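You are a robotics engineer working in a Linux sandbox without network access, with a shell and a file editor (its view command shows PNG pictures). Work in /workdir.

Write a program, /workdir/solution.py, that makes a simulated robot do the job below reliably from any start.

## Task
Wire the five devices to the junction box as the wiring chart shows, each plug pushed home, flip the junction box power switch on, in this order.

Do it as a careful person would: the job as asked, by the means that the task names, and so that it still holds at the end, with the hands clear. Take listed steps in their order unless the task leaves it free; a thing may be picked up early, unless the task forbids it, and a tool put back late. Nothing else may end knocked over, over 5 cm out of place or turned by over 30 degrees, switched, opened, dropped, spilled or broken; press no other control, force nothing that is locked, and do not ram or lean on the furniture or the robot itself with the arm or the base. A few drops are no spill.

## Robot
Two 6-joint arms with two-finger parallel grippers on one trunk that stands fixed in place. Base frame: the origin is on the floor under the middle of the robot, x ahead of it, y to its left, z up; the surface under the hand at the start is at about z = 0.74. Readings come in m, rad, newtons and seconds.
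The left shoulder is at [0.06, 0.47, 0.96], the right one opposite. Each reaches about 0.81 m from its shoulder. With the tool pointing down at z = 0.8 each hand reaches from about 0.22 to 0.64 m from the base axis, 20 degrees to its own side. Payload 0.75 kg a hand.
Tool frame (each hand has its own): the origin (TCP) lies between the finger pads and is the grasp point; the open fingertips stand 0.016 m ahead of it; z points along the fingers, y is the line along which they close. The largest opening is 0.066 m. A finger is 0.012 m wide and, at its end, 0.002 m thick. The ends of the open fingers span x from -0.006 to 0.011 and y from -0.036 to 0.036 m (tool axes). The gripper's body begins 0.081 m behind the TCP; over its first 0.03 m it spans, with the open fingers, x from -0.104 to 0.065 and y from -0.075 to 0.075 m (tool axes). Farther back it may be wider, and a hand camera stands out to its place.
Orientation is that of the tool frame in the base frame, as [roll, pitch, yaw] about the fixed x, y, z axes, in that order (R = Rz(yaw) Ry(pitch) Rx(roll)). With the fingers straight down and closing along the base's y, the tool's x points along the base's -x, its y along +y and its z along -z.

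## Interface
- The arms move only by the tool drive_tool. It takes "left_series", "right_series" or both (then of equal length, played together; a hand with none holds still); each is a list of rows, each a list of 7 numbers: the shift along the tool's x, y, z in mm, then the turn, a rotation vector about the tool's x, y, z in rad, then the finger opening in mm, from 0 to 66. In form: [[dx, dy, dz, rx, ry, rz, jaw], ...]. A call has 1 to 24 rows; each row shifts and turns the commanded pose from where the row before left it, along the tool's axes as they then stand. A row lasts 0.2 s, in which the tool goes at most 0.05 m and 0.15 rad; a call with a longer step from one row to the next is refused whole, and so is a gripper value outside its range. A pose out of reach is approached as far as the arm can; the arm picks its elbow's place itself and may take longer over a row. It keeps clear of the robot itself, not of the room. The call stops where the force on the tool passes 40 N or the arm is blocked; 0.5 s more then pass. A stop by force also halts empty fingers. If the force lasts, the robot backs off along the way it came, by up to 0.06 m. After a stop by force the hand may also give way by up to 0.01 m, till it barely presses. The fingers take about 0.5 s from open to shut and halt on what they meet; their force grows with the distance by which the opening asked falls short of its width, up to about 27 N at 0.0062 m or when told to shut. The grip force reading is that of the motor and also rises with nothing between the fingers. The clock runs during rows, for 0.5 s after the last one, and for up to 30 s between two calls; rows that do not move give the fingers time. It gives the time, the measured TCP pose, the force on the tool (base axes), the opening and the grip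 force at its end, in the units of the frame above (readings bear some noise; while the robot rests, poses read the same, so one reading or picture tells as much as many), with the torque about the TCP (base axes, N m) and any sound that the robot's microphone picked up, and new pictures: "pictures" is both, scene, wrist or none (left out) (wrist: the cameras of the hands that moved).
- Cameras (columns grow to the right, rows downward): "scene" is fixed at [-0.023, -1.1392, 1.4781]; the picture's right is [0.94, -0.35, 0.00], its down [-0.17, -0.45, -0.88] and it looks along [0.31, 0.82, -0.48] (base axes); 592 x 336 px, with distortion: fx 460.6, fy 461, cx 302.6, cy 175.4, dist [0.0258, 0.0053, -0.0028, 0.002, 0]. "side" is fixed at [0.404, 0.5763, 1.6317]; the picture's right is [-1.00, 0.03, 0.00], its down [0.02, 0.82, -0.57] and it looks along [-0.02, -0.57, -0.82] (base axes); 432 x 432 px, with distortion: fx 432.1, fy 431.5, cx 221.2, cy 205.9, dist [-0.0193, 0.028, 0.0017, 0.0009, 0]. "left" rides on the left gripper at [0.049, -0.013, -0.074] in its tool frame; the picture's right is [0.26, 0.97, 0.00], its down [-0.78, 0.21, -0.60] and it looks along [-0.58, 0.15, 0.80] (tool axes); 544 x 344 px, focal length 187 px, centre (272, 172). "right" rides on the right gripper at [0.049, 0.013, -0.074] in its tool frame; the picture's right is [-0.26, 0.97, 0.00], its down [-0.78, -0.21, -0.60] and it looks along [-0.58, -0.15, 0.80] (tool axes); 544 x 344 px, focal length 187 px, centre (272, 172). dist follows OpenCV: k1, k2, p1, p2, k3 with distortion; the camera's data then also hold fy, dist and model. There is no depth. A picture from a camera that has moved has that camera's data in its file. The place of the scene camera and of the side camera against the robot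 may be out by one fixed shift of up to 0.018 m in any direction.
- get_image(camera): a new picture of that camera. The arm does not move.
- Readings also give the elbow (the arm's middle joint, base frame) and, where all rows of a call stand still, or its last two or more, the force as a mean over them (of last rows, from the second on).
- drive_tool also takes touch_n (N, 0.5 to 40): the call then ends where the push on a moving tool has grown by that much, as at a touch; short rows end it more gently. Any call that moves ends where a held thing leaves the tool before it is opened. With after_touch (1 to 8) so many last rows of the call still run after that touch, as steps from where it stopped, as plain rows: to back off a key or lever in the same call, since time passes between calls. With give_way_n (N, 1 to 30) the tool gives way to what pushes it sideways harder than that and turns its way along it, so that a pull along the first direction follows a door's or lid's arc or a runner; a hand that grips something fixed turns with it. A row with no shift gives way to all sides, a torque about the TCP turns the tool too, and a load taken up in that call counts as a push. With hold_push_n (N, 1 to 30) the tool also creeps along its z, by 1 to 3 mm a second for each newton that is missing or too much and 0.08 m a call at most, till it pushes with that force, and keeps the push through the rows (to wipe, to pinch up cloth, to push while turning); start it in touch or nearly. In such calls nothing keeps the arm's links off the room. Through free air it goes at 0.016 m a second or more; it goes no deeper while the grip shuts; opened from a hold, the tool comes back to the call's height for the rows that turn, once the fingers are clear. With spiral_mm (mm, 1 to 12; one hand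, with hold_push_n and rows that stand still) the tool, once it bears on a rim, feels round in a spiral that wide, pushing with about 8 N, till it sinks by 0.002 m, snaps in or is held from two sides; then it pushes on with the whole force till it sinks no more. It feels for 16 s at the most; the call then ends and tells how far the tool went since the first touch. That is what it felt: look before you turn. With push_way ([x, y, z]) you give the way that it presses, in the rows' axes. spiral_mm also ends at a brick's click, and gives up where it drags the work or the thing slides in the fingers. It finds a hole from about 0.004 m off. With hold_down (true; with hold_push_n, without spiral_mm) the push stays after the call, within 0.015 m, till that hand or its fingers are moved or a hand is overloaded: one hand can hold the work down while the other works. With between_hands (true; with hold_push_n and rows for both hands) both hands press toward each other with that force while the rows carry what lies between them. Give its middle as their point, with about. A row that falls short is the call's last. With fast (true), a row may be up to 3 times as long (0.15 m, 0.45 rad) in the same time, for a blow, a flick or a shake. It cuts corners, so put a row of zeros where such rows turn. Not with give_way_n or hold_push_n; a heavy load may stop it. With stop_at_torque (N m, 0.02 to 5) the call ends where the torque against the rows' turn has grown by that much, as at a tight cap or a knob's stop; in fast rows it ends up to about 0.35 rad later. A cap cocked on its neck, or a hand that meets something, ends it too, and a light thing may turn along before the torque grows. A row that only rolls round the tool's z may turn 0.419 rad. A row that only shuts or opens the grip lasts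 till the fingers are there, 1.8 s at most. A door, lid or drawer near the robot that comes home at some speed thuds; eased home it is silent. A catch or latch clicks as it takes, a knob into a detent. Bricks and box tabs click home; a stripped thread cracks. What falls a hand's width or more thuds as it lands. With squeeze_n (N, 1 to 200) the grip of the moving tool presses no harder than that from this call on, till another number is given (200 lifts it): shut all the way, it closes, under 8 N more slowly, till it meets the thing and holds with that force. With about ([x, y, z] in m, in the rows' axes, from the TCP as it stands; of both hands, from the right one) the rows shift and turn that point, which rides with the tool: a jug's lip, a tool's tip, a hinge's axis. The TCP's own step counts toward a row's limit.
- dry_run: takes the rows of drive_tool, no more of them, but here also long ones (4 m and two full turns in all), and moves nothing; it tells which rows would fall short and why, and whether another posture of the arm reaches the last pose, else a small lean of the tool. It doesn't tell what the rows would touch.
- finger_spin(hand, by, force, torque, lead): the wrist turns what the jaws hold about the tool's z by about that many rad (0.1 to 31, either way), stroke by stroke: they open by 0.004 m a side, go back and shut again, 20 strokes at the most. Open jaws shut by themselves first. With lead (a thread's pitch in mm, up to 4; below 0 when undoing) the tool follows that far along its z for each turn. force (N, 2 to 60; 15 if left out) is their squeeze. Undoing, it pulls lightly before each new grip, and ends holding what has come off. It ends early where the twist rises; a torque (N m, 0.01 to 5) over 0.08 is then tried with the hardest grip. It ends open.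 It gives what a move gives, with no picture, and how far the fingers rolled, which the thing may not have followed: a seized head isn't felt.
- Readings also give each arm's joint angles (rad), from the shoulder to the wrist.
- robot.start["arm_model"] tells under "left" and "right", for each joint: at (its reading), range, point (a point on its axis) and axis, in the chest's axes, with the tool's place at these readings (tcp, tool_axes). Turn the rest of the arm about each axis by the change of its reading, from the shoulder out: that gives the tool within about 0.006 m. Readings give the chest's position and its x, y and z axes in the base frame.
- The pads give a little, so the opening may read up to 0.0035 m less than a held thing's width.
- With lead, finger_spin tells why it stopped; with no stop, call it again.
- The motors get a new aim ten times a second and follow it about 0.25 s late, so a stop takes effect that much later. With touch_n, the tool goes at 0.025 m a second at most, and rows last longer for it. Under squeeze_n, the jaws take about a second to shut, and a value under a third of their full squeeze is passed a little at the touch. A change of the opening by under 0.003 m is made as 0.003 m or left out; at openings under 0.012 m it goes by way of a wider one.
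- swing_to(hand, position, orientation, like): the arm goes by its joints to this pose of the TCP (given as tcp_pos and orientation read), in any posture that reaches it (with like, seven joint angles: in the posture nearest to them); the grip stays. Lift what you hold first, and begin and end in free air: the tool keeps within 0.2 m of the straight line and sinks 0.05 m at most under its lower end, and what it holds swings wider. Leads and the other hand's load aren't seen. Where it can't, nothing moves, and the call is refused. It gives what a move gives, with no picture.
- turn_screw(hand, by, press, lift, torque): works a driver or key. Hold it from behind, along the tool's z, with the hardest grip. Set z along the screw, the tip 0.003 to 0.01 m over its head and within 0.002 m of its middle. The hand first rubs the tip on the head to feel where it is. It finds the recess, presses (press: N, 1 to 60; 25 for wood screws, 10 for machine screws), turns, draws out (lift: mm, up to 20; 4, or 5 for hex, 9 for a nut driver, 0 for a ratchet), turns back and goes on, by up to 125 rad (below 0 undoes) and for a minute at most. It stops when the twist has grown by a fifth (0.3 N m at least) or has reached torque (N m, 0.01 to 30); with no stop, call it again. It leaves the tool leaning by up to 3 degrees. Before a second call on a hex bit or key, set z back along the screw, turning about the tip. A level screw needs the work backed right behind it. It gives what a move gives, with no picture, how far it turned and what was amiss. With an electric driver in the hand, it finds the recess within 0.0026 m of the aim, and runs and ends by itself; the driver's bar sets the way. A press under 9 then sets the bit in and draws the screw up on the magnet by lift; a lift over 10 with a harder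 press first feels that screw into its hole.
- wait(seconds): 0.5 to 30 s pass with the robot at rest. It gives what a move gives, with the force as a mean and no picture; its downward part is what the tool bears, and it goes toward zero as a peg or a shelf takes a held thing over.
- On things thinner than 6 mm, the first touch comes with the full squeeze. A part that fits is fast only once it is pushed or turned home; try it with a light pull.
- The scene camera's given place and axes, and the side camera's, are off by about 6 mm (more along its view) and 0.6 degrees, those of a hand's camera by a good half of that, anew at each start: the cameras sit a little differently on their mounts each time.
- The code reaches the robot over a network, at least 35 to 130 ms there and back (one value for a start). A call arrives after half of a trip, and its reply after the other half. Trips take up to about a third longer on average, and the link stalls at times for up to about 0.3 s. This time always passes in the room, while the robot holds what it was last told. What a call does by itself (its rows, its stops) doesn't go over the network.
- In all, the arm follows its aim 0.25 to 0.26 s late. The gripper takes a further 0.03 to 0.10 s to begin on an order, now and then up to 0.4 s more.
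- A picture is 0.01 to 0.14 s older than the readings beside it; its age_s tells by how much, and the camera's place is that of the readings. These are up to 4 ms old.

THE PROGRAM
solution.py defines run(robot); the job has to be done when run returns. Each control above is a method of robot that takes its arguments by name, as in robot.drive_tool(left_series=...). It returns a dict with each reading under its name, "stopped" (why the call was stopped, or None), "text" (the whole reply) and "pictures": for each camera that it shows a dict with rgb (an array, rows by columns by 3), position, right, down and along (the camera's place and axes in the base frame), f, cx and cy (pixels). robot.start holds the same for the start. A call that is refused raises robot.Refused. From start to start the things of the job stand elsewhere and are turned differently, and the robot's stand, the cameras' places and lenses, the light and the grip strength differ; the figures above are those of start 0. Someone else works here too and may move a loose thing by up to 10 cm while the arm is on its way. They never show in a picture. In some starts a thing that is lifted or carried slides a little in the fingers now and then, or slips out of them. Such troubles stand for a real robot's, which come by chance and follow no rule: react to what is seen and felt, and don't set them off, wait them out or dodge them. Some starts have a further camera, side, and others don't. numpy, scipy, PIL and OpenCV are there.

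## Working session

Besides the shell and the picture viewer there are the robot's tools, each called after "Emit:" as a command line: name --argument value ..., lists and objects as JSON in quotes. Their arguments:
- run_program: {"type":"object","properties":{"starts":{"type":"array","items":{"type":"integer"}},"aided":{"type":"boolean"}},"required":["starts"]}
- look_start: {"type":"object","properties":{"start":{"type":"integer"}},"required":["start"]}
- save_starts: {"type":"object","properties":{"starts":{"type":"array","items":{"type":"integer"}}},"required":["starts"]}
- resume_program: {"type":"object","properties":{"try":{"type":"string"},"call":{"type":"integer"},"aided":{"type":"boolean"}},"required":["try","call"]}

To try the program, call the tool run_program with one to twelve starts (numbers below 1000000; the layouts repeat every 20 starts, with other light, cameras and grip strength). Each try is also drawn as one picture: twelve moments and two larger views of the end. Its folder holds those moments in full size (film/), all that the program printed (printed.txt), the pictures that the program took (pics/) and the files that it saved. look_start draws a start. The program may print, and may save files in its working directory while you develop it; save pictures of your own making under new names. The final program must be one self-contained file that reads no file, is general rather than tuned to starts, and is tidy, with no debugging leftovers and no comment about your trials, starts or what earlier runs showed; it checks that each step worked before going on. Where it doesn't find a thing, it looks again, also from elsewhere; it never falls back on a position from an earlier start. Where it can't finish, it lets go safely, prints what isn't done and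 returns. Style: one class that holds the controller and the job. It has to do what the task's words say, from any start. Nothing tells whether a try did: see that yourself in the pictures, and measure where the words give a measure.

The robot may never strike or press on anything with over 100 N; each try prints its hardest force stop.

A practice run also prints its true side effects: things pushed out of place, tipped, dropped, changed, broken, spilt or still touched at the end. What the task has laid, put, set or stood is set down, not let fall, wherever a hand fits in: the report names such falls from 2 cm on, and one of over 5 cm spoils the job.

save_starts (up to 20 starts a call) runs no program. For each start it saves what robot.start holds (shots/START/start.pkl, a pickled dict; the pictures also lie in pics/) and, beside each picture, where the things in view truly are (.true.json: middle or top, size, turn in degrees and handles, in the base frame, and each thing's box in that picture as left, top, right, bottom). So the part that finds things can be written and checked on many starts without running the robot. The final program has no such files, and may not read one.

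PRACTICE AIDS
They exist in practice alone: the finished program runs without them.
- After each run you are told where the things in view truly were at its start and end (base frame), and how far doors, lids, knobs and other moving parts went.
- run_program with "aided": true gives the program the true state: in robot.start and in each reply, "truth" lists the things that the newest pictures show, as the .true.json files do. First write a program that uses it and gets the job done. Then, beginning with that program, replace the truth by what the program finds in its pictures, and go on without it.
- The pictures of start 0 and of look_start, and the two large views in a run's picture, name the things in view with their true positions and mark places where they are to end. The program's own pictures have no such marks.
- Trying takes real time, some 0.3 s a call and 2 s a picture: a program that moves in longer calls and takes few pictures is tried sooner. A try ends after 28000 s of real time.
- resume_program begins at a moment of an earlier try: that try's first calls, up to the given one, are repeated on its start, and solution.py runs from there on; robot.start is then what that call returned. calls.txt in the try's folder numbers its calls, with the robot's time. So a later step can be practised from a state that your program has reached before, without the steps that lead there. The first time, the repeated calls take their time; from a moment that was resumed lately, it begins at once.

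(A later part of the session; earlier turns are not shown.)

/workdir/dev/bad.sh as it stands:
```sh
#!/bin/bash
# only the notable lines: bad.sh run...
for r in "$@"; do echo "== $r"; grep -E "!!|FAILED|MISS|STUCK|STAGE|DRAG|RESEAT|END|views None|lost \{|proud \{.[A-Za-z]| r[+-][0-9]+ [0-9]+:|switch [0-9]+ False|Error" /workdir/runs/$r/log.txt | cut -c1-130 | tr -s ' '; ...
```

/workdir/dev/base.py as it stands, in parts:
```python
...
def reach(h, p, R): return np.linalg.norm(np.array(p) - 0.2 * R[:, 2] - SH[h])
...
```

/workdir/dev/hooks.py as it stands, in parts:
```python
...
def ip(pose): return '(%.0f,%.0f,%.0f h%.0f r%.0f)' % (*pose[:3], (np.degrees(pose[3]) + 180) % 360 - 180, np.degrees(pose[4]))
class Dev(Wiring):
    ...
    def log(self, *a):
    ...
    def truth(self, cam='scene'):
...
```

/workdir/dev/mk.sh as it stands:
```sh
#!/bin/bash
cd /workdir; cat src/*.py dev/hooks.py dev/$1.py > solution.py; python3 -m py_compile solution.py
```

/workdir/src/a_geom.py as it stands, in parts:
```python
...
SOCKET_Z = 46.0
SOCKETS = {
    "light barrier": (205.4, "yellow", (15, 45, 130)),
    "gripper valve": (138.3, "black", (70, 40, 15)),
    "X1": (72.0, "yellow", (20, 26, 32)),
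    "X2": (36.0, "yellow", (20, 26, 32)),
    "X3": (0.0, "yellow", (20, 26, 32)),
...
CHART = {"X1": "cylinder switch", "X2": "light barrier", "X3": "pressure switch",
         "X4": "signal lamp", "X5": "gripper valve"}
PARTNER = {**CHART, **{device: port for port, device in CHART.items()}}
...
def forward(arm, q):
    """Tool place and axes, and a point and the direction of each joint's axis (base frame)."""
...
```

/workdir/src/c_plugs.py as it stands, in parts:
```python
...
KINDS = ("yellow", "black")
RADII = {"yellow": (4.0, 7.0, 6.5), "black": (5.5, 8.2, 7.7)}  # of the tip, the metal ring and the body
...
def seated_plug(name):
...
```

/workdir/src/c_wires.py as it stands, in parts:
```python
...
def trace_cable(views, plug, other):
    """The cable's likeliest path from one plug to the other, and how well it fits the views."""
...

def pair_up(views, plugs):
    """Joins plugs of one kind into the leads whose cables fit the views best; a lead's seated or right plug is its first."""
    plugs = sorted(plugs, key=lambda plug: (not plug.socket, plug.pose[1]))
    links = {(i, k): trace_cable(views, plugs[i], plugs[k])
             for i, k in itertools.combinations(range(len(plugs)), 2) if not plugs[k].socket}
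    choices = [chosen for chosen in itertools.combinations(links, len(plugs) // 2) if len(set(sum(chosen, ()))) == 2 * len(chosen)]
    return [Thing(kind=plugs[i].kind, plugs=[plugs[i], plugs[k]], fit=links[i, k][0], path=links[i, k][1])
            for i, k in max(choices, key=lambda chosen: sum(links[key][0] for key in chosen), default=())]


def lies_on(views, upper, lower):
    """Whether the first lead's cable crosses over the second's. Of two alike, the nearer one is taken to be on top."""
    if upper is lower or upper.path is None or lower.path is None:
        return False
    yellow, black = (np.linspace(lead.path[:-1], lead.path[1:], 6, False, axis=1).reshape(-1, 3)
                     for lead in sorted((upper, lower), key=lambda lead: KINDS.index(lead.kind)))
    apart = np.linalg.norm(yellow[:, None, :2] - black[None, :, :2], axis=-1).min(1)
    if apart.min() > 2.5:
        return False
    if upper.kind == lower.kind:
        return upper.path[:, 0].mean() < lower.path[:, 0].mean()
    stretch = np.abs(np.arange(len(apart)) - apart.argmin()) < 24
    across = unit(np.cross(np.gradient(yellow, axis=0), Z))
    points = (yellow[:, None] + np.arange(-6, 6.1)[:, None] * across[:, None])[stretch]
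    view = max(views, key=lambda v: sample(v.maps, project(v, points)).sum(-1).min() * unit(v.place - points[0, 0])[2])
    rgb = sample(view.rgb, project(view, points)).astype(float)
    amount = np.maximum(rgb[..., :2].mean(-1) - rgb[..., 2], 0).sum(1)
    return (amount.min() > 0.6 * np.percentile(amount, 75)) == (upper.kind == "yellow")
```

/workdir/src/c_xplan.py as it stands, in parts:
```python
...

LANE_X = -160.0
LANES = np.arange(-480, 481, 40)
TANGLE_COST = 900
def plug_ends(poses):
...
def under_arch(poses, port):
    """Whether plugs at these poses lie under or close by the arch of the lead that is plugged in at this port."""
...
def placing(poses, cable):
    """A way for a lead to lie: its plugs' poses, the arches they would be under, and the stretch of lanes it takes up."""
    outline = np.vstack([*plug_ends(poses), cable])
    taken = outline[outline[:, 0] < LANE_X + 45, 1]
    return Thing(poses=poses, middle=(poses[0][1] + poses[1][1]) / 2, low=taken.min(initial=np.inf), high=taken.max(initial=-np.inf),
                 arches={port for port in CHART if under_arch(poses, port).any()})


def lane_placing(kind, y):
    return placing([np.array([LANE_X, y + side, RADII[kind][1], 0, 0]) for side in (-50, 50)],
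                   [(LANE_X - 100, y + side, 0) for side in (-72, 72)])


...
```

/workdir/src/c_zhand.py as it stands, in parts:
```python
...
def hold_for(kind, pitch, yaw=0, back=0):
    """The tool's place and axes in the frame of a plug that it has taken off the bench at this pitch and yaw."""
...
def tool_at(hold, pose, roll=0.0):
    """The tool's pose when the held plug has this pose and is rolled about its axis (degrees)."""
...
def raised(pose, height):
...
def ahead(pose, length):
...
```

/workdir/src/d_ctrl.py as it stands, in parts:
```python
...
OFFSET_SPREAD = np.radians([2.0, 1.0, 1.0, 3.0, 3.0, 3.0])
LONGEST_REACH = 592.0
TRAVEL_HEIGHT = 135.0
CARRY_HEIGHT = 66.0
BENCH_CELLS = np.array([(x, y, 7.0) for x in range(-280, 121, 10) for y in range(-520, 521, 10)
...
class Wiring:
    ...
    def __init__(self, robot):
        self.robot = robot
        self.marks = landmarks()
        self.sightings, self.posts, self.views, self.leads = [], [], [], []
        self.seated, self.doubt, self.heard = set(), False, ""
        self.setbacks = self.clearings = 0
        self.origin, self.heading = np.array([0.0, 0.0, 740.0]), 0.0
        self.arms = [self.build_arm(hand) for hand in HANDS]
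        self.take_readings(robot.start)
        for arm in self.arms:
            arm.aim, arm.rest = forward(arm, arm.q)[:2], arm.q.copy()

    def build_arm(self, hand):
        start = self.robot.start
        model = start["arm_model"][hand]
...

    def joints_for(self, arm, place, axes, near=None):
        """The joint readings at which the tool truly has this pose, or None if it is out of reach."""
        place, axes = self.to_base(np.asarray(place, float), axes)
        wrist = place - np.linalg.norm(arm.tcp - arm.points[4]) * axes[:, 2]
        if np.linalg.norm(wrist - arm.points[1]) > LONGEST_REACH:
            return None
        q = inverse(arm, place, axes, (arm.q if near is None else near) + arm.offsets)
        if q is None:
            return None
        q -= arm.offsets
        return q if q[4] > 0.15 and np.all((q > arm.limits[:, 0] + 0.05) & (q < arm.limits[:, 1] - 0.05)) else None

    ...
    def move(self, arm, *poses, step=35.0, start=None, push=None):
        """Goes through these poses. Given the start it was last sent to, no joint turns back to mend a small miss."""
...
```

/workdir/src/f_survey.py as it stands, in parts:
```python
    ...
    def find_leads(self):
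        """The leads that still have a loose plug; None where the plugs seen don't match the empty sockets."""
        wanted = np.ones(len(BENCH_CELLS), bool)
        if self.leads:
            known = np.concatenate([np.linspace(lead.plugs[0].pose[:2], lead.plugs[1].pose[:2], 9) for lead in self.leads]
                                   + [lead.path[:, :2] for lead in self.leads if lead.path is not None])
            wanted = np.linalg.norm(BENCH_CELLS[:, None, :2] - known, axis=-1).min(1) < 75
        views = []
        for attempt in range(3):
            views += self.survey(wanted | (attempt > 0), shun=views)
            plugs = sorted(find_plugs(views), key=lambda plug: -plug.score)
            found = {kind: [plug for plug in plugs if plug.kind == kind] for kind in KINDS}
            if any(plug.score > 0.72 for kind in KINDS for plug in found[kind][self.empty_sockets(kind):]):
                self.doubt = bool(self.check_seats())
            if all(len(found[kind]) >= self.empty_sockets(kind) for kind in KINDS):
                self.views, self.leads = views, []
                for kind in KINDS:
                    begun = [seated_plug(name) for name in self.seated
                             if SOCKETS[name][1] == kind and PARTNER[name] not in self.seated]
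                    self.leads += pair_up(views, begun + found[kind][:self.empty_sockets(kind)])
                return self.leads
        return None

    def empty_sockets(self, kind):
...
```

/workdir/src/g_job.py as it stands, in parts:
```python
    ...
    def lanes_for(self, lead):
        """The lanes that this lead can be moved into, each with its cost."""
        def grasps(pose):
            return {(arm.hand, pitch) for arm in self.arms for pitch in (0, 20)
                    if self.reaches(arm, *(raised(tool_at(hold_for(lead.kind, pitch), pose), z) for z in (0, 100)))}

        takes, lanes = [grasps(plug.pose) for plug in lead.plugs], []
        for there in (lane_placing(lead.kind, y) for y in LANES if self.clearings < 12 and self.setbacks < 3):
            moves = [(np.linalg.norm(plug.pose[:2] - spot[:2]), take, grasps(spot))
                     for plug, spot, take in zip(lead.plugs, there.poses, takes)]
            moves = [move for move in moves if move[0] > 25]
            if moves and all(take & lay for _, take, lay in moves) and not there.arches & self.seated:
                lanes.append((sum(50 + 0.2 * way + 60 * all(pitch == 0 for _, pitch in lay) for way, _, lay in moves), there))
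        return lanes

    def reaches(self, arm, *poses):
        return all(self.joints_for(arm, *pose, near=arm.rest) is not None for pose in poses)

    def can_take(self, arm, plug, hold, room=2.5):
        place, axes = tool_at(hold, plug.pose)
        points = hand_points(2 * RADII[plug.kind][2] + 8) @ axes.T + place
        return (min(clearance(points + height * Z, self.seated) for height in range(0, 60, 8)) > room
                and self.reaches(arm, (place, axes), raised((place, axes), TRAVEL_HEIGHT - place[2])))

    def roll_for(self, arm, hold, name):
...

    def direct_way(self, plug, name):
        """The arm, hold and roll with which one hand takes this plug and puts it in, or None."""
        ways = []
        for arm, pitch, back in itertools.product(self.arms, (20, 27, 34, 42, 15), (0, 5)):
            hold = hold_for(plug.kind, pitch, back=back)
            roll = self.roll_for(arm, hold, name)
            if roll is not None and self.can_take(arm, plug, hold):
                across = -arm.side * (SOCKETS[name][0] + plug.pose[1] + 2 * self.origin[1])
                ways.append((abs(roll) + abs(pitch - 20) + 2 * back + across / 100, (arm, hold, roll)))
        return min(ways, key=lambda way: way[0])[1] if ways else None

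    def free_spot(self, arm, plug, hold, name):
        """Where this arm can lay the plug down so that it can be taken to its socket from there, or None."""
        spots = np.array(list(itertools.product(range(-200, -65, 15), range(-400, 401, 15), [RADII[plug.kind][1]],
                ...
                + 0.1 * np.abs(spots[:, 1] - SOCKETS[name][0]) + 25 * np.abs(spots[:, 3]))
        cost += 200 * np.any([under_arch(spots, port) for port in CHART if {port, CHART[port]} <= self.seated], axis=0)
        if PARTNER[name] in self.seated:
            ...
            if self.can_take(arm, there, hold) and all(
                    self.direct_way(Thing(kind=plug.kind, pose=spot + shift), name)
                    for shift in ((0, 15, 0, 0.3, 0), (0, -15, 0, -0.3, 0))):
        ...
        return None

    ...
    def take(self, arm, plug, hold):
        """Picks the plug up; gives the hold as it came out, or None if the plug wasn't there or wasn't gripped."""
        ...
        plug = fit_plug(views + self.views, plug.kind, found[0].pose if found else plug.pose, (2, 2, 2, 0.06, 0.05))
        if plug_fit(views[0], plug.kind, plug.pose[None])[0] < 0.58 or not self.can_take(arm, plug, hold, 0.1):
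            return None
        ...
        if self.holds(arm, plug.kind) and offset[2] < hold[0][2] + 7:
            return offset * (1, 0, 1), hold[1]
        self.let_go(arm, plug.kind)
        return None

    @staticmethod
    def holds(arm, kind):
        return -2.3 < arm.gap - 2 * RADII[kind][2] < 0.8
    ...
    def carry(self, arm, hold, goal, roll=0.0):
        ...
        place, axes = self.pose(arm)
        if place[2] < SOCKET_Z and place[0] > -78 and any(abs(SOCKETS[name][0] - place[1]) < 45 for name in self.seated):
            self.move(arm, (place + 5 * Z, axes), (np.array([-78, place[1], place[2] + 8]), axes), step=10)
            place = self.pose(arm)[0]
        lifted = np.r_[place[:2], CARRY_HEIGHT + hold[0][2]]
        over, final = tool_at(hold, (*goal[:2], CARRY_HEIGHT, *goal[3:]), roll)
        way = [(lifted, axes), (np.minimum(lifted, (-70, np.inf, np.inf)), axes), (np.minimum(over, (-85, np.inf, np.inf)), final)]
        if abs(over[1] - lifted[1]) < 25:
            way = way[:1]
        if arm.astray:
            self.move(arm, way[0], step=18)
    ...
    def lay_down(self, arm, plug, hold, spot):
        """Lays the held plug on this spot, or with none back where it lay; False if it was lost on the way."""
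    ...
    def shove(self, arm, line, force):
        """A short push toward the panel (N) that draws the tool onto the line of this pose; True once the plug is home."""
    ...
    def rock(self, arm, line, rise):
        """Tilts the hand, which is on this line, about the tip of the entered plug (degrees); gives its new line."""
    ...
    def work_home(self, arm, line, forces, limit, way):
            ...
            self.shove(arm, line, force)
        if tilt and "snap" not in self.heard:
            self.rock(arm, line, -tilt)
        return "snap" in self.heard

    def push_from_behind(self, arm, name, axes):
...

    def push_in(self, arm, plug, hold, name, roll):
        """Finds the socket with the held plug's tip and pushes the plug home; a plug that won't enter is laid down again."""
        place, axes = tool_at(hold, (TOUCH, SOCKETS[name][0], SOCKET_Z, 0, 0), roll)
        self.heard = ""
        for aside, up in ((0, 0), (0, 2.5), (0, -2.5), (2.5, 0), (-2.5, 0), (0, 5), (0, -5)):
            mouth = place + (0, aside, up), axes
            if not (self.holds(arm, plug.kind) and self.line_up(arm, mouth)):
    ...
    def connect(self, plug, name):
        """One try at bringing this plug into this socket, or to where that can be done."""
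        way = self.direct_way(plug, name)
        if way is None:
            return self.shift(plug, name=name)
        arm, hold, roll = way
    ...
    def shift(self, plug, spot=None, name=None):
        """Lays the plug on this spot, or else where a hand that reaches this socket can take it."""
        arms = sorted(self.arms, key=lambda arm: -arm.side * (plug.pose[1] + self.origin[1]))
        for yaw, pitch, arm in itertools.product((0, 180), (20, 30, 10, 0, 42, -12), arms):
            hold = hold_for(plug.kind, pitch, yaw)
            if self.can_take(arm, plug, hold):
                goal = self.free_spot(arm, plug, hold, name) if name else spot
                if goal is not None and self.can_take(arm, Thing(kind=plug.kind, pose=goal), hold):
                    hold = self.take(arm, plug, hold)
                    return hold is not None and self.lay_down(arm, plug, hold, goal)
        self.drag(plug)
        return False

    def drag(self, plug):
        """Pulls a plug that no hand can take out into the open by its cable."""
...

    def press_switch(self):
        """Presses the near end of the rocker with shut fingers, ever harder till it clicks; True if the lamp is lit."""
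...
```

```bash
cd /workdir; cp -r src src_029; python3 - <<'E'
import re
def sub(f,a,b):
    s=open(f).read(); assert s.count(a)==1,(f,a,s.count(a)); open(f,'w').write(s.replace(a,b))
d='src/d_ctrl.py'
sub(d,'''LONGEST_REACH = 592.0
''','''LONGEST_REACH = 592.0
BODY_FRONT = 242.0  # the robot keeps the middle of a hand ahead of this x of the base frame
''')
sub(d,'CARRY_HEIGHT = 66.0','CARRY_HEIGHT = 70.0')
sub(d,'''    def joints_for(self, arm, place, axes, near=None):
        """The joint readings at which the tool truly has this pose, or None if it is out of reach."""''','''    def joints_for(self, arm, place, axes, near=None, spare=False):
        """The joint readings at which the tool truly has this pose; None if it is out of reach, or with spare nearly so."""''')
sub(d,'> LONGEST_REACH:','> LONGEST_REACH - 4 * spare:')
sub(d,'''        return q if q[4] > 0.15 and np.all((q > arm.limits[:, 0] + 0.05) & (q < arm.limits[:, 1] - 0.05)) else None''','''        place, axes = forward(arm, q)[:2]
        free = q[4] > 0.15 + 0.15 * spare and place[0] - 90 * axes[0, 2] > BODY_FRONT + 8 * spare
        return q if free and np.all((q > arm.limits[:, 0] + 0.05) & (q < arm.limits[:, 1] - 0.05)) else None''')
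p='src/c_xplan.py'
sub(p,'LANE_X = -160.0\n','')
sub(p,'''    outline = np.vstack([*plug_ends(poses), cable])
    taken = outline[outline[:, 0] < LANE_X + 45, 1]
    return Thing(poses=poses, middle=(poses[0][1] + poses[1][1]) / 2, low=taken.min(initial=np.inf), high=taken.max(initial=-np.inf),
''','''    taken = np.vstack([*plug_ends(poses), cable])[:, 1]
    return Thing(poses=poses, middle=(poses[0][1] + poses[1][1]) / 2, low=taken.min(), high=taken.max(),
''')
sub(p,'''    return placing([np.array([LANE_X, y + side, RADII[kind][1], 0, 0]) for side in (-50, 50)],
                   [(LANE_X - 100, y + side, 0) for side in (-72, 72)])
''','''    """A lead laid in this lane: farther from the panel where arches will reach out over it."""
    near, far = (placing([np.array([x, y + side, RADII[kind][1], 0, 0]) for side in (-50, 50)],
                         [(x - 100, y + side, 0) for side in (-72, 72)]) for x in (-100.0, -160.0))
    return far if near.arches else near
''')
w='src/c_wires.py'
s=open(w).read(); a=s.index('def pair_up'); b=s.index('def lies_on')
s=s[:a]+'''def pair_up(views, plugs, count):
    """So many leads as fit the views best, made of these plugs of one kind; a lead's seated or right plug is its first."""
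    plugs, leads = sorted(plugs, key=lambda plug: (not plug.socket, plug.pose[1])), {}
    for (i, first), (k, second) in itertools.combinations(enumerate(plugs), 2):
        if not second.socket:
            fit, path = trace_cable(views, first, second)
            leads[i, k] = Thing(kind=first.kind, plugs=[first, second], fit=fit, path=path)
    choices = [[leads[ends] for ends in chosen] for chosen in itertools.combinations(leads, count)
               if len(set(sum(chosen, ()))) == 2 * count]
    return max(choices, key=lambda chosen: sum(lead.fit + sum(p.score + bool(p.socket) for p in lead.plugs) for lead in chosen))


'''+s[b:]
open(w,'w').write(s)
f='src/f_survey.py'
sub(f,'''                self.views, self.leads = views, []
                for kind in KINDS:
                    begun = [seated_plug(name) for name in self.seated
                             if SOCKETS[name][1] == kind and PARTNER[name] not in self.seated]
                    self.leads += pair_up(views, begun + found[kind][:self.empty_sockets(kind)])
                return self.leads
        return None
''','''                leads = []
                for kind in KINDS:
                    empty = self.empty_sockets(kind)
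                    begun = [seated_plug(name) for name in self.seated
                             if SOCKETS[name][1] == kind and PARTNER[name] not in self.seated]
                    leads += pair_up(views, begun + found[kind][:empty + 1], (empty + len(begun)) // 2)
                if all(lead.fit > (0.4, 0.3, 0)[attempt] for lead in leads):
                    self.views, self.leads = views, leads
                    return leads
        return None
''')
g='src/g_job.py'
sub(g,'''                    if self.reaches(arm, *(raised(tool_at(hold_for(lead.kind, pitch), pose), z) for z in (0, 100)))}''','''                    if self.reaches(arm, *(raised(tool_at(hold_for(lead.kind, pitch), pose), z) for z in (0, 100)), spare=True)}''')
sub(g,'''                lanes.append((sum(50 + 0.2 * way + 60 * all(pitch == 0 for _, pitch in lay) for way, _, lay in moves), there))''','''                lanes.append((sum(50 + max(0.2 * way, 0.6 * way - 60) + 60 * all(pitch == 0 for _, pitch in lay)
                                  for way, _, lay in moves), there))''')
sub(g,'''    def reaches(self, arm, *poses):
        return all(self.joints_for(arm, *pose, near=arm.rest) is not None for pose in poses)

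    def can_take(self, arm, plug, hold, room=2.5):''','''    def arches(self):
        return [port for port, device in CHART.items() if {port, device} <= self.seated]

    def choose(self, options):
        """The first of these options, after repeated setbacks a later one; None if there is none."""
        return [None, *itertools.islice(options, 1 + self.setbacks // 2)][-1]

    def reaches(self, arm, *poses, spare=False):
        return all(self.joints_for(arm, *pose, arm.rest, spare) is not None for pose in poses)

    def can_take(self, arm, plug, hold, spare=True):''')
sub(g,'''> room
                and self.reaches(arm, (place, axes), raised((place, axes), TRAVEL_HEIGHT - place[2])))''','''> 0.1 + 2.4 * spare
                and self.reaches(arm, *(raised((place, axes), z) for z in (-2.5, TRAVEL_HEIGHT - place[2])), spare=spare))''')
sub(g,'''    def direct_way(self, plug, name):
        """The arm, hold and roll with which one hand takes this plug and puts it in, or None."""''','''    def direct_ways(self, plug, name):
        """The arms, holds and rolls with which one hand takes this plug and puts it in, the best first."""''')
sub(g,'return min(ways, key=lambda way: way[0])[1] if ways else None','return [way for _, way in sorted(ways, key=lambda way: way[0])]')
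sub(g,'for port in CHART if {port, CHART[port]} <= self.seated]','for port in self.arches()]')
sub(g,'self.direct_way(Thing','self.direct_ways(Thing')
sub(g,'self.can_take(arm, plug, hold, 0.1)','self.can_take(arm, plug, hold, False)')
sub(g,'''            return offset * (1, 0, 1), hold[1]
''','''            self.draw_out(arm, plug)
            return offset * (1, 0, 1), hold[1]
''')
sub(g,'''    @staticmethod
    def holds(''','''    def draw_out(self, arm, plug):
        """Draws a gripped plug back, low over the bench, from under an arch or a seated plug that it would catch on."""
        def caught(back):
            pose = plug.pose - (back, 0, 0, 0, 0)
            return any(under_arch(pose, port) for port in self.arches())

        back = next((back for back in (0, 15, 30, 45) if not caught(back)), 0)
        if any(abs(SOCKETS[name][0] - plug.pose[1]) < 45 for name in self.seated):
            back = max(back, plug.pose[0] + 72)
        if back > 0:
            low = raised(self.pose(arm), 5)
            self.move(arm, low, ahead(raised(low, 3), -back), step=10)

    @staticmethod
    def holds(''')
sub(g,'''        if place[2] < SOCKET_Z and place[0] > -78 and any(abs(SOCKETS[name][0] - place[1]) < 45 for name in self.seated):
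            self.move(arm, (place + 5 * Z, axes), (np.array([-78, place[1], place[2] + 8]), axes), step=10)
            place = self.pose(arm)[0]
''','')
sub(g,'''        way = [(lifted, axes), (np.minimum(lifted, (-70, np.inf, np.inf)), axes), (np.minimum(over, (-85, np.inf, np.inf)), final)]
        if abs(over[1] - lifted[1]) < 25:
            way = way[:1]
''','''        way, across = [(lifted, axes)], abs(over[1] - lifted[1])
        if across > 25:
            corner = -85 if across > 130 else min(over[0], -85)  # a long haul stays forward, or the lead slides off the bench
            way += [(np.r_[min(lifted[0], -70), lifted[1:]], axes), (np.r_[corner, over[1:]], final)]
''')
sub(g,'''        if tilt and "snap" not in self.heard:
            self.rock(arm, line, -tilt)
        return "snap" in self.heard
''','''        if "snap" in self.heard:
            return self.shove(arm, line, 16)
        if tilt:
            self.rock(arm, line, -tilt)
        return False
''')
sub(g,'''        way = self.direct_way(plug, name)
        if way is None:
''','''        way = self.choose(self.direct_ways(plug, name))
        if way is None or self.setbacks == 4:
''')
sub(g,'''        arms = sorted(self.arms, key=lambda arm: -arm.side * (plug.pose[1] + self.origin[1]))
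        for yaw, pitch, arm in itertools.product((0, 180), (20, 30, 10, 0, 42, -12), arms):
            hold = hold_for(plug.kind, pitch, yaw)
            if self.can_take(arm, plug, hold):
                goal = self.free_spot(arm, plug, hold, name) if name else spot
                if goal is not None and self.can_take(arm, Thing(kind=plug.kind, pose=goal), hold):
                    hold = self.take(arm, plug, hold)
                    return hold is not None and self.lay_down(arm, plug, hold, goal)
        self.drag(plug)
        return False
''','''        def ways():
            arms = sorted(self.arms, key=lambda arm: -arm.side * (plug.pose[1] + self.origin[1]))
            for spare, yaw, pitch, arm in itertools.product((True, False), (0, 180), (20, 30, 10, 0, 42, -12), arms):
                hold = hold_for(plug.kind, pitch, yaw)
                if self.can_take(arm, plug, hold, spare):
                    goal = self.free_spot(arm, plug, hold, name) if name else spot
                    if goal is not None and self.can_take(arm, Thing(kind=plug.kind, pose=goal), hold, spare):
                        yield arm, hold, goal

        way = self.choose(ways())
        if way is None:
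            self.drag(plug)
            return False
        arm, hold, goal = way
        hold = self.take(arm, plug, hold)
        return hold is not None and self.lay_down(arm, plug, hold, goal)
''')
h='dev/hooks.py'
sub(h,'''    def press_switch(self):''','''    def push_in(self, arm, plug, hold, name, roll):
        ok = super().push_in(arm, plug, hold, name, roll); T = self.truth() if ok else []
        P = [ip(q) for q in T if q[2] > 38 and abs(q[0] + 14) > 1.2]
        if P: self.log('    PROUD', *P)
        return ok
    def press_switch(self):''')
E
sed -i 's/STUCK|STAGE/STUCK|PROUD|STAGE/' dev/bad.sh; dev/mk.sh e15; cd dev; time python3 pl.py
```

```text
20 1(82>160) 3(-50>-160) 2:X1 3:X4 1:X5 0:X2 4:X3 6s
21 2(9>0) 4(-254>-320) 3:X4 2:X1 1:X5 4:X3 0:X2 6s
22 4(-320>-360) 3(-167>-200) 2:X1 3:X4 1:X5 0:X2 4:X3 6s
23 0(311>360) 1(73>200) 2(19>0) 3:X4 2:X1 1:X5 0:X2 4:X3 8s
24 1(84>160) 4(-230>-320) 3(-72>-160) 2:X1 3:X4 1:X5 4:X3 0:X2 8s
25 0(374>480) 1(78>280) 2(0>120) 3:X4 2:X1 1:X5 4:X3 0:X2 8s
26 4(-256>-320) 3(-54>-160) 2:X1 3:X4 1:X5 4:X3 0:X2 7s
27 3(-52>-160) 4(-322>-360) 2:X1 3:X4 1:X5 4:X3 0:X2 7s
28 0(350>400) 1(156>240) 2(-25>80) 3:X4 2:X1 4:X3 1:X5 0:X2 7s
29 3(-159>-440) 4(-239>-280) 2(-11>-120) 1:X5 2:X1 4:X3 0:X2 3:X4 8s
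30 4(-345>-440) 3(-162>-280) 2(21>-120) 1:X5 2:X1 0:X2 3:X4 4:X3 7s
31 4(-245>-360) 3(-56>-200) 2:X1 3:X4 1:X5 0:X2 4:X3 6s
32 1(160>440) 0(196>280) 2(3>120) 3:X4 2:X1 0:X2 4:X3 1:X5 8s
33 4(-297>-360) 3(-165>-200) 2:X1 3:X4 1:X5 0:X2 4:X3 7s
34 4(-252>-320) 3(-84>-160) 2:X1 3:X4 1:X5 0:X2 4:X3 7s
35 4(-342>-400) 3(-85>-240) 2(-6>-80) 1(71>120) 2:X1 3:X4 1:X5 0:X2 4:X3 10s
36 3(-180>-160) 4(-352>-360) 2:X1 3:X4 1:X5 0:X2 4:X3 7s
37 4(-306>-440) 2(-73>-280) 3:X1 2:X4 1:X5 0:X2 4:X3 7s
38 0(235>320) 1(63>160) 2(22>0) 4(-344>-360) 3:X4 2:X1 1:X5 0:X2 4:X3 10s
39 4(-326>-360) 1(56>160) 3(-70>-160) 2:X1 3:X4 1:X5 0:X2 4:X3 9s
real	2m29.728s
user	2m29.295s
sys	0m0.263s
```

Emit:
run_program --starts '[25,29,31,32,35,37]' --aided true

```text
start 25: the program ran to its end; ended at 1308 s after 805 calls; force stops 0; side effects: none; picture: runs/031_start25/film.png
truly, at the start (base frame, m): yellow lead middle [0.368, 0.471, 0.743]; yellow plug middle [0.417, 0.573, 0.747], turned -56.0 degrees; yellow plug middle [0.481, 0.476, 0.747], turned -56.0 degrees; black lead middle [0.262, 0.054, 0.743]; black plug middle [0.319, 0.151, 0.748], turned -61.0 degrees; black plug middle [0.375, 0.049, 0.748], turned -61.0 degrees; yellow lead middle [0.297, -0.213, 0.743]; yellow plug middle [0.391, -0.15, 0.747], turned -87.0 degrees; yellow plug middle [0.397, -0.265, 0.747], turned -87.0 degrees; black lead middle [0.304, 0.242, 0.745]; black plug middle [0.409, 0.282, 0.748], turned -100.0 degrees; black plug middle [0.389, 0.168, 0.748], turned -100.0 degrees; yellow lead middle [0.277, 0.149, 0.745]; yellow plug middle [0.374, 0.206, 0.747], turned -90.0 degrees; yellow plug middle [0.373, 0.091, 0.747], turned -91.0 degrees; junction box power switch middle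 [0.516, 0.11, 0.819], turned to -7.0 degrees (shut -7.0, open 7.0)
truly, at the end (base frame, m): yellow lead middle [0.316, 0.576, 0.743]; yellow plug middle [0.378, 0.68, 0.747], turned -65.0 degrees; yellow plug middle [0.436, 0.515, 0.747], turned -95.0 degrees; black lead middle [0.384, 0.011, 0.774]; black plug middle [0.456, 0.114, 0.786], turned -90.0 degrees; black plug middle [0.456, -0.12, 0.787], turned -91.0 degrees; yellow lead middle [0.297, -0.213, 0.743]; yellow plug middle [0.391, -0.15, 0.747], turned -87.0 degrees; yellow plug middle [0.397, -0.265, 0.747], turned -87.0 degrees; black lead middle [0.34, 0.225, 0.766]; black plug middle [0.455, 0.288, 0.787], turned -89.0 degrees; black plug middle [0.39, 0.099, 0.748], turned -145.0 degrees; yellow lead middle [0.378, 0.106, 0.762]; yellow plug middle [0.455, 0.221, 0.785], turned -86.0 degrees; yellow plug middle [0.455, 0.011, 0.786], turned -89.0 degrees; junction box power switch middle [0.516, 0.11, 0.819], turned to -7.0 degrees (shut -7.0, open 7.0)
truly, parts that move: junction box power switch turns from -7 (shut) to 7 (open) degrees: -7 at the start, -7 to -7 on the way, -7 at the end
Not done: no plug is home in X1, X2, X3, X5, light barrier, pressure switch, so the power is left off.

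start 29: the program ran to its end; ended at 1392 s after 1024 calls; force stops 0; side effects: none; picture: runs/031_start29/film.png
truly, at the start (base frame, m): yellow lead middle [0.328, 0.357, 0.743]; yellow plug middle [0.441, 0.364, 0.747], turned -118.0 degrees; yellow plug middle [0.387, 0.261, 0.747], turned -118.0 degrees; black lead middle [0.25, -0.155, 0.745]; black plug middle [0.35, -0.101, 0.748], turned -92.0 degrees; black plug middle [0.343, -0.219, 0.749], turned -93.0 degrees; yellow lead middle [0.317, -0.225, 0.743]; yellow plug middle [0.422, -0.182, 0.747], turned -99.0 degrees; yellow plug middle [0.404, -0.297, 0.747], turned -99.0 degrees; black lead middle [0.294, 0.082, 0.743]; black plug middle [0.405, 0.101, 0.748], turned -111.0 degrees; black plug middle [0.363, -0.007, 0.748], turned -111.0 degrees; yellow lead middle [0.294, -0.014, 0.745]; yellow plug middle [0.389, 0.047, 0.747], turned -88.0 degrees; yellow plug middle [0.392, -0.069, 0.747], turned -88.0 degrees; junction box power switch middle [0.516, -0.04, 0.819], turned to -7.0 degrees (shut -7.0, open 7.0)
truly, at the end (base frame, m): yellow lead middle [0.364, 0.119, 0.773]; yellow plug middle [0.456, 0.205, 0.786], turned -90.0 degrees; yellow plug middle [0.456, 0.036, 0.785], turned -90.0 degrees; black lead middle [0.376, -0.153, 0.776]; black plug middle [0.456, -0.036, 0.786], turned -90.0 degrees; black plug middle [0.456, -0.27, 0.786], turned -90.0 degrees; yellow lead middle [0.37, -0.109, 0.779]; yellow plug middle [0.456, 0.0, 0.786], turned 90.0 degrees; yellow plug middle [0.456, -0.205, 0.786], turned -90.0 degrees; black lead middle [0.372, 0.033, 0.767]; black plug middle [0.456, 0.138, 0.785], turned -89.0 degrees; black plug middle [0.456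, -0.072, 0.786], turned -90.0 degrees; yellow lead middle [0.371, -0.033, 0.77]; yellow plug middle [0.456, 0.071, 0.787], turned -89.0 degrees; yellow plug middle [0.456, -0.138, 0.785], turned -91.0 degrees; junction box power switch middle [0.516, -0.04, 0.819], turned to 7.0 degrees (shut -7.0, open 7.0)
truly, parts that move: junction box power switch turns from -7 (shut) to 7 (open) degrees: -7 at the start, -7 to 7 on the way, 7 at the end
All five devices are wired and the power is on.

start 31: the program ran to its end; ended at 1110 s after 865 calls; force stops 2, the hardest at 52 N; side effects: none; picture: runs/031_start31/film.png
truly, at the start (base frame, m): yellow lead middle [0.27, 0.454, 0.742]; yellow plug middle [0.377, 0.489, 0.747], turned -103.0 degrees; yellow plug middle [0.351, 0.376, 0.747], turned -103.0 degrees; black lead middle [0.335, 0.036, 0.745]; black plug middle [0.427, 0.102, 0.748], turned -84.0 degrees; black plug middle [0.435, -0.014, 0.748], turned -86.0 degrees; yellow lead middle [0.343, -0.175, 0.743]; yellow plug middle [0.416, -0.088, 0.747], turned -71.0 degrees; yellow plug middle [0.454, -0.198, 0.747], turned -71.0 degrees; black lead middle [0.276, 0.277, 0.743]; black plug middle [0.387, 0.3, 0.748], turned -109.0 degrees; black plug middle [0.349, 0.19, 0.748], turned -109.0 degrees; yellow lead middle [0.333, 0.074, 0.743]; yellow plug middle [0.424, 0.14, 0.747], turned -86.0 degrees; yellow plug middle [0.434, 0.024, 0.747], turned -85.0 degrees; junction box power switch middle [0.566, 0.06, 0.819], turned to -7.0 degrees (shut -7.0, open 7.0)
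truly, at the end (base frame, m): yellow lead middle [0.415, 0.224, 0.77]; yellow plug middle [0.506, 0.305, 0.786], turned -90.0 degrees; yellow plug middle [0.506, 0.136, 0.786], turned -90.0 degrees; black lead middle [0.427, -0.053, 0.773]; black plug middle [0.506, 0.064, 0.786], turned -89.0 degrees; black plug middle [0.506, -0.17, 0.786], turned -90.0 degrees; yellow lead middle [0.42, -0.005, 0.775]; yellow plug middle [0.506, 0.1, 0.786], turned -90.0 degrees; yellow plug middle [0.506, -0.105, 0.786], turned -90.0 degrees; black lead middle [0.422, 0.132, 0.77]; black plug middle [0.506, 0.238, 0.786], turned -89.0 degrees; black plug middle [0.506, 0.028, 0.786], turned -90.0 degrees; yellow lead middle [0.423, 0.066, 0.767]; yellow plug middle [0.506, 0.172, 0.786], turned -89.0 degrees; yellow plug middle [0.506, -0.038, 0.786], turned -90.0 degrees; junction box power switch middle [0.566, 0.06, 0.819], turned to 7.0 degrees (shut -7.0, open 7.0)
truly, parts that move: junction box power switch turns from -7 (shut) to 7 (open) degrees: -7 at the start, -7 to 7 on the way, 7 at the end
All five devices are wired and the power is on.

start 32: the program ran to its end; ended at 764 s after 599 calls; force stops 0; side effects: none; picture: runs/031_start32/film.png
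truly, at the start (base frame, m): yellow lead middle [0.316, 0.244, 0.743]; yellow plug middle [0.413, 0.303, 0.747], turned -88.0 degrees; yellow plug middle [0.413, 0.187, 0.747], turned -91.0 degrees; black lead middle [0.34, -0.04, 0.743]; black plug middle [0.403, 0.053, 0.748], turned -65.0 degrees; black plug middle [0.452, -0.052, 0.748], turned -65.0 degrees; yellow lead middle [0.328, -0.275, 0.743]; yellow plug middle [0.44, -0.257, 0.747], turned -112.0 degrees; yellow plug middle [0.397, -0.364, 0.747], turned -112.0 degrees; black lead middle [0.305, 0.202, 0.745]; black plug middle [0.398, 0.266, 0.748], turned -85.0 degrees; black plug middle [0.405, 0.153, 0.748], turned -85.0 degrees; yellow lead middle [0.34, 0.056, 0.745]; yellow plug middle [0.439, 0.11, 0.747], turned -92.0 degrees; yellow plug middle [0.435, -0.006, 0.747], turned -93.0 degrees; junction box power switch middle [0.566, 0.01, 0.819], turned to -7.0 degrees (shut -7.0, open 7.0)
truly, at the end (base frame, m): yellow lead middle [0.414, 0.171, 0.774]; yellow plug middle [0.506, 0.255, 0.786], turned -90.0 degrees; yellow plug middle [0.506, 0.086, 0.786], turned -90.0 degrees; black lead middle [0.427, -0.103, 0.771]; black plug middle [0.506, 0.014, 0.786], turned -89.0 degrees; black plug middle [0.506, -0.22, 0.786], turned -90.0 degrees; yellow lead middle [0.42, -0.052, 0.774]; yellow plug middle [0.506, 0.05, 0.786], turned -89.0 degrees; yellow plug middle [0.506, -0.155, 0.786], turned -91.0 degrees; black lead middle [0.421, 0.081, 0.775]; black plug middle [0.506, 0.188, 0.787], turned -89.0 degrees; black plug middle [0.506, -0.022, 0.786], turned -90.0 degrees; yellow lead middle [0.421, 0.018, 0.772]; yellow plug middle [0.506, 0.122, 0.786], turned -89.0 degrees;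 yellow plug middle [0.506, -0.088, 0.786], turned -91.0 degrees; junction box power switch middle [0.566, 0.01, 0.819], turned to 7.0 degrees (shut -7.0, open 7.0)
truly, parts that move: junction box power switch turns from -7 (shut) to 7 (open) degrees: -7 at the start, -7 to 7 on the way, 7 at the end
All five devices are wired and the power is on.

start 35: the program ran to its end; ended at 953 s after 730 calls; force stops 0; side effects: none; picture: runs/031_start35/film.png
truly, at the start (base frame, m): yellow lead middle [0.486, 0.459, 0.743]; yellow plug middle [0.58, 0.522, 0.747], turned -87.0 degrees; yellow plug middle [0.586, 0.406, 0.747], turned -87.0 degrees; black lead middle [0.303, -0.004, 0.745]; black plug middle [0.387, 0.075, 0.749], turned -75.0 degrees; black plug middle [0.41, -0.043, 0.748], turned -80.0 degrees; yellow lead middle [0.285, -0.23, 0.743]; yellow plug middle [0.389, -0.184, 0.747], turned -97.0 degrees; yellow plug middle [0.374, -0.299, 0.747], turned -97.0 degrees; black lead middle [0.367, 0.164, 0.743]; black plug middle [0.459, 0.229, 0.748], turned -86.0 degrees; black plug middle [0.467, 0.113, 0.748], turned -86.0 degrees; yellow lead middle [0.363, 0.091, 0.744]; yellow plug middle [0.459, 0.152, 0.747], turned -88.0 degrees; yellow plug middle [0.461, 0.036, 0.747], turned -88.0 degrees; junction box power switch middle [0.566, 0.06, 0.819], turned to -7.0 degrees (shut -7.0, open 7.0)
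truly, at the end (base frame, m): yellow lead middle [0.415, 0.221, 0.77]; yellow plug middle [0.505, 0.305, 0.786], turned -90.0 degrees; yellow plug middle [0.506, 0.136, 0.786], turned -90.0 degrees; black lead middle [0.427, -0.052, 0.771]; black plug middle [0.506, 0.064, 0.785], turned -90.0 degrees; black plug middle [0.505, -0.17, 0.786], turned -91.0 degrees; yellow lead middle [0.42, -0.004, 0.773]; yellow plug middle [0.506, 0.1, 0.785], turned -90.0 degrees; yellow plug middle [0.506, -0.105, 0.786], turned -90.0 degrees; black lead middle [0.422, 0.132, 0.767]; black plug middle [0.506, 0.238, 0.785], turned -89.0 degrees; black plug middle [0.506, 0.028, 0.786], turned -91.0 degrees; yellow lead middle [0.423, 0.066, 0.766]; yellow plug middle [0.506, 0.172, 0.786], turned -89.0 degrees; yellow plug middle [0.506, -0.038, 0.786], turned -90.0 degrees; junction box power switch middle [0.566, 0.06, 0.819], turned to 7.0 degrees (shut -7.0, open 7.0)
truly, parts that move: junction box power switch turns from -7 (shut) to 7 (open) degrees: -7 at the start, -7 to 7 on the way, 7 at the end
All five devices are wired and the power is on.

start 37: the program ran to its end; ended at 823 s after 653 calls; force stops 0; side effects: none; picture: runs/031_start37/film.png
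truly, at the start (base frame, m): yellow lead middle [0.293, 0.42, 0.743]; yellow plug middle [0.406, 0.429, 0.747], turned -116.0 degrees; yellow plug middle [0.355, 0.325, 0.747], turned -116.0 degrees; black lead middle [0.252, -0.02, 0.745]; black plug middle [0.348, 0.034, 0.748], turned -92.0 degrees; black plug middle [0.35, -0.079, 0.748], turned -92.0 degrees; yellow lead middle [0.258, -0.298, 0.743]; yellow plug middle [0.321, -0.204, 0.747], turned -64.0 degrees; yellow plug middle [0.371, -0.309, 0.747], turned -64.0 degrees; black lead middle [0.285, 0.252, 0.743]; black plug middle [0.395, 0.273, 0.748], turned -110.0 degrees; black plug middle [0.356, 0.164, 0.748], turned -110.0 degrees; yellow lead middle [0.312, -0.089, 0.743]; yellow plug middle [0.401, -0.02, 0.747], turned -83.0 degrees; yellow plug middle [0.414, -0.135, 0.747], turned -83.0 degrees; junction box power switch middle [0.516, 0.01, 0.819], turned to -7.0 degrees (shut -7.0, open 7.0)
truly, at the end (base frame, m): yellow lead middle [0.365, 0.17, 0.77]; yellow plug middle [0.456, 0.255, 0.786], turned -90.0 degrees; yellow plug middle [0.456, 0.086, 0.785], turned -90.0 degrees; black lead middle [0.377, -0.103, 0.77]; black plug middle [0.456, 0.014, 0.786], turned -89.0 degrees; black plug middle [0.456, -0.22, 0.785], turned -91.0 degrees; yellow lead middle [0.369, -0.054, 0.774]; yellow plug middle [0.455, 0.049, 0.787], turned -87.0 degrees; yellow plug middle [0.456, -0.155, 0.786], turned -90.0 degrees; black lead middle [0.371, 0.082, 0.771]; black plug middle [0.455, 0.188, 0.787], turned -89.0 degrees; black plug middle [0.456, -0.022, 0.785], turned -91.0 degrees; yellow lead middle [0.373, 0.017, 0.767]; yellow plug middle [0.456, 0.122, 0.786], turned -90.0 degrees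; yellow plug middle [0.456, -0.088, 0.786], turned -91.0 degrees; junction box power switch middle [0.516, 0.01, 0.819], turned to 7.0 degrees (shut -7.0, open 7.0)
truly, parts that move: junction box power switch turns from -7 (shut) to 7 (open) degrees: -7 at the start, -7 to 7 on the way, 7 at the end
All five devices are wired and the power is on.
```

```bash
cd /workdir; dev/bad.sh 031_start{25,29,31,32,35,37}
```

```text
== 031_start25
 256 #141 !! travel thud
 357 #193 !! travel thud
 657 #392 MISS 4 [-4.6 0.3 0. ] 4:-2.7 8:-2.5 13:-2.5 [-2.5 1.9 -0.4]
 664 #400 MISS 2 [-4. 0.2 -0.1] 4:-2.7/-1 8:-2.9/-1 13:-2.6/-1 [-2.6 2.6 -1. ]
 692 #422 push n4 t-2.3 4:-1.8/-3 8:-0.9/-5 13:-0.7/-4 18:-0.8/-4 22:-0.9/-4 26:-1.0/-3 r-4 26:-1.3 r+8 26:-1.0/-5 r-12 26:-0
 692 #423 STUCK (-22,-270,42 h0 r21) in hand [1.2 0.2 9.8] gap 14.8
 705 #434 FAILED signal lamp
 717 #443 seats 4 views; lost {'signal lamp'} proud {}
 877 #551 push n6 t0.4 4:1.5 8:2.7 13:3.3 18:4.1 22:4.5 26:5.8 r-4 26:8.6/2 16:8.9/2 SNAP
 928 #590 survey 16 views None min 1.00
 987 #625 survey 16 views None min 1.00
 1047 #660 survey 16 views None min 1.00
 1109 #695 survey 16 views None min 1.00
 1169 #730 survey 16 views None min 1.00
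 1233 #765 STAGE (-30,-12,8 h-13 r0)
 1262 #774 DRAG 9
 1262 #774 FAILED shift
 1262 #774 FAILED X5
 1274 #785 STAGE (-63,-46,8 h-63 r0)
 1294 #795 DRAG 10
 1294 #795 FAILED shift
 1294 #795 FAILED X5
 1303 #803 seats 4 views; lost set() proud {'X1': np.float64(3.5)}
 1308 #805 END ['X1', 'X2', 'X3', 'X5', 'light barrier', 'pressure switch'] real 1743 ['(-92,530,7 h25 r0)', '(-34,365,7 h-5 r0)',
== 031_start29
 502 #386 survey 18 views None min 1.00
 586 #447 survey 16 views None min 1.00
 633 #482 survey 16 views None min 1.00
 681 #517 survey 16 views None min 1.00
 731 #552 survey 16 views None min 1.00
 783 #587 survey 16 views None min 1.00
 831 #622 STAGE (-84,262,7 h-28 r0)
 846 #624 FAILED shift
 846 #624 FAILED X2
 856 #633 STAGE (-84,262,7 h-29 r0)
 1031 #770 FAILED X3
 1054 #788 STAGE (-23,-283,7 h73 r0)
 1072 #797 DRAG 9
 1072 #797 FAILED shift
 1072 #797 FAILED X3
 1113 #830 survey 15 views None min 1.00
 1217 #904 STAGE (-101,-429,8 h-4 r0)
 1251 #922 STAGE (-155,-338,8 h20 r0)
 1392 #1024 END [] real 1831 []
== 031_start31
 389 #302 STAGE (-134,201,8 h-19 r0)
 457 #355 push n4 t1.6 4:2.5 8:3.3 13:4.0 18:4.6 22:6.0 26:8.5 r-4 26:9.1/1 r+8 26:9.5/-1 16:9.7/-1 SNAP
 516 #402 push n8 t-0.7 4:-0.7/-1 8:-0.8 13:2.8 18:5.2/1 22:5.3/1 26:6.1/1 r-4 26:6.8/1 r+8 26:9.8 16:10.2/-1 SNAP
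 531 #417 STAGE (-168,277,7 h-14 r0)
 570 #444 FAILED X2
 586 #456 FAILED X2
 602 #468 FAILED X2
 618 #480 FAILED X2
 628 #489 STAGE (-200,227,7 h-20 r0)
 661 #513 STAGE (-200,180,7 h-22 r0)
 674 #521 !! take stopped in row 1 (left hand): the force on the tool passed its limit at 52 N (the readings are from after th
 707 #547 !! take stopped in row 1 (left hand): the force on the tool passed its limit at 50 N (the readings are from after th
 710 #550 FAILED light barrier
 784 #611 STAGE (-175,112,7 h-53 r0)
 858 #666 MISS 4 [-4.6 0. 0.6] 4:0.0 8:0.1 13:0.1 [ 0.1 -2.4 -0.3]
 872 #681 MISS 8 [-3.7 0.9 0.2] 4:0.1 8:0.0/-1 13:0.0 [ 0. -2.6 -0.5]
 880 #690 MISS 2 [-3.7 -0.4 0. ] 4:-0.1/-2 8:0.2/-3 13:0.3/-3 [ 0.3 -2.7 -3.2]
 898 #707 push n2 t0.6 4:2.3/-1 8:4.2/-1 13:5.2/-1 18:6.3 22:6.6 26:8.0 r-4 26:9.0 r+8 26:10.5 16:11.2/-1 SNAP
 929 #732 STAGE (-100,-309,7 h-3 r0)
 1007 #785 STAGE (-154,-118,7 h39 r0)
 1080 #839 push n6 t3.1 4:4.0 8:5.0 13:5.6 18:7.2 22:8.7 26:9.3 r-4 26:11.1/1 r+8 26:12.4 16:12.5/-1 SNAP
 1110 #865 END [] real 1503 []
== 031_start32
 79 #62 !! travel thud
 297 #225 STAGE (-159,72,7 h3 r0)
 379 #289 STAGE (-139,-20,7 h-35 r0)
 583 #448 FAILED X5
 622 #479 push n4 t0.7 4:1.6/-1 8:2.6/-1 13:3.2 18:3.9/-1 22:4.2 26:5.6/-1 r-4 26:12.2/3 16:12.9/2 SNAP
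 764 #599 END [] real 1117 []
== 031_start35
 431 #308 MISS 2 [-3.8 -0.2 -0.6] 4:-2.2/-3 8:-2.0/-6 13:-2.1/-6 [-2.1 -2.9 -5.8]
 643 #491 STAGE (66,307,7 h3 r0)
 678 #515 STAGE (-79,199,7 h-25 r0)
 793 #615 STAGE (-98,-350,7 h-3 r0)
 862 #657 push n2 t-0.1 4:1.3 8:2.4 13:3.2 18:4.0 22:5.0 26:5.3/-1 r-4 26:9.9/2 16:10.3/2 SNAP
 869 #665 STAGE (-155,-120,7 h41 r0)
 953 #730 END [] real 1379 []
== 031_start37
 221 #159 !! carry stopped in row 6 (right hand): the held thing left the tool; the commanded pose is now the measured one 
 224 #162 FAILED shift
 559 #438 STAGE (-116,274,7 h-26 r0)
 693 #550 STAGE (-90,-396,7 h6 r0)
 754 #595 !! shove stopped in row 3 (right hand): the arm was blocked; the commanded pose is now the measured one snap
 754 #595 push n4 t-1.2 4:-0.5 8:1.4 13:3.2/-1 18:3.1/-1 22:2.6/2 26:2.7/2 r-4 26:9.5/1 16:9.5/1 SNAP
 823 #653 END [] real 1170 []
```

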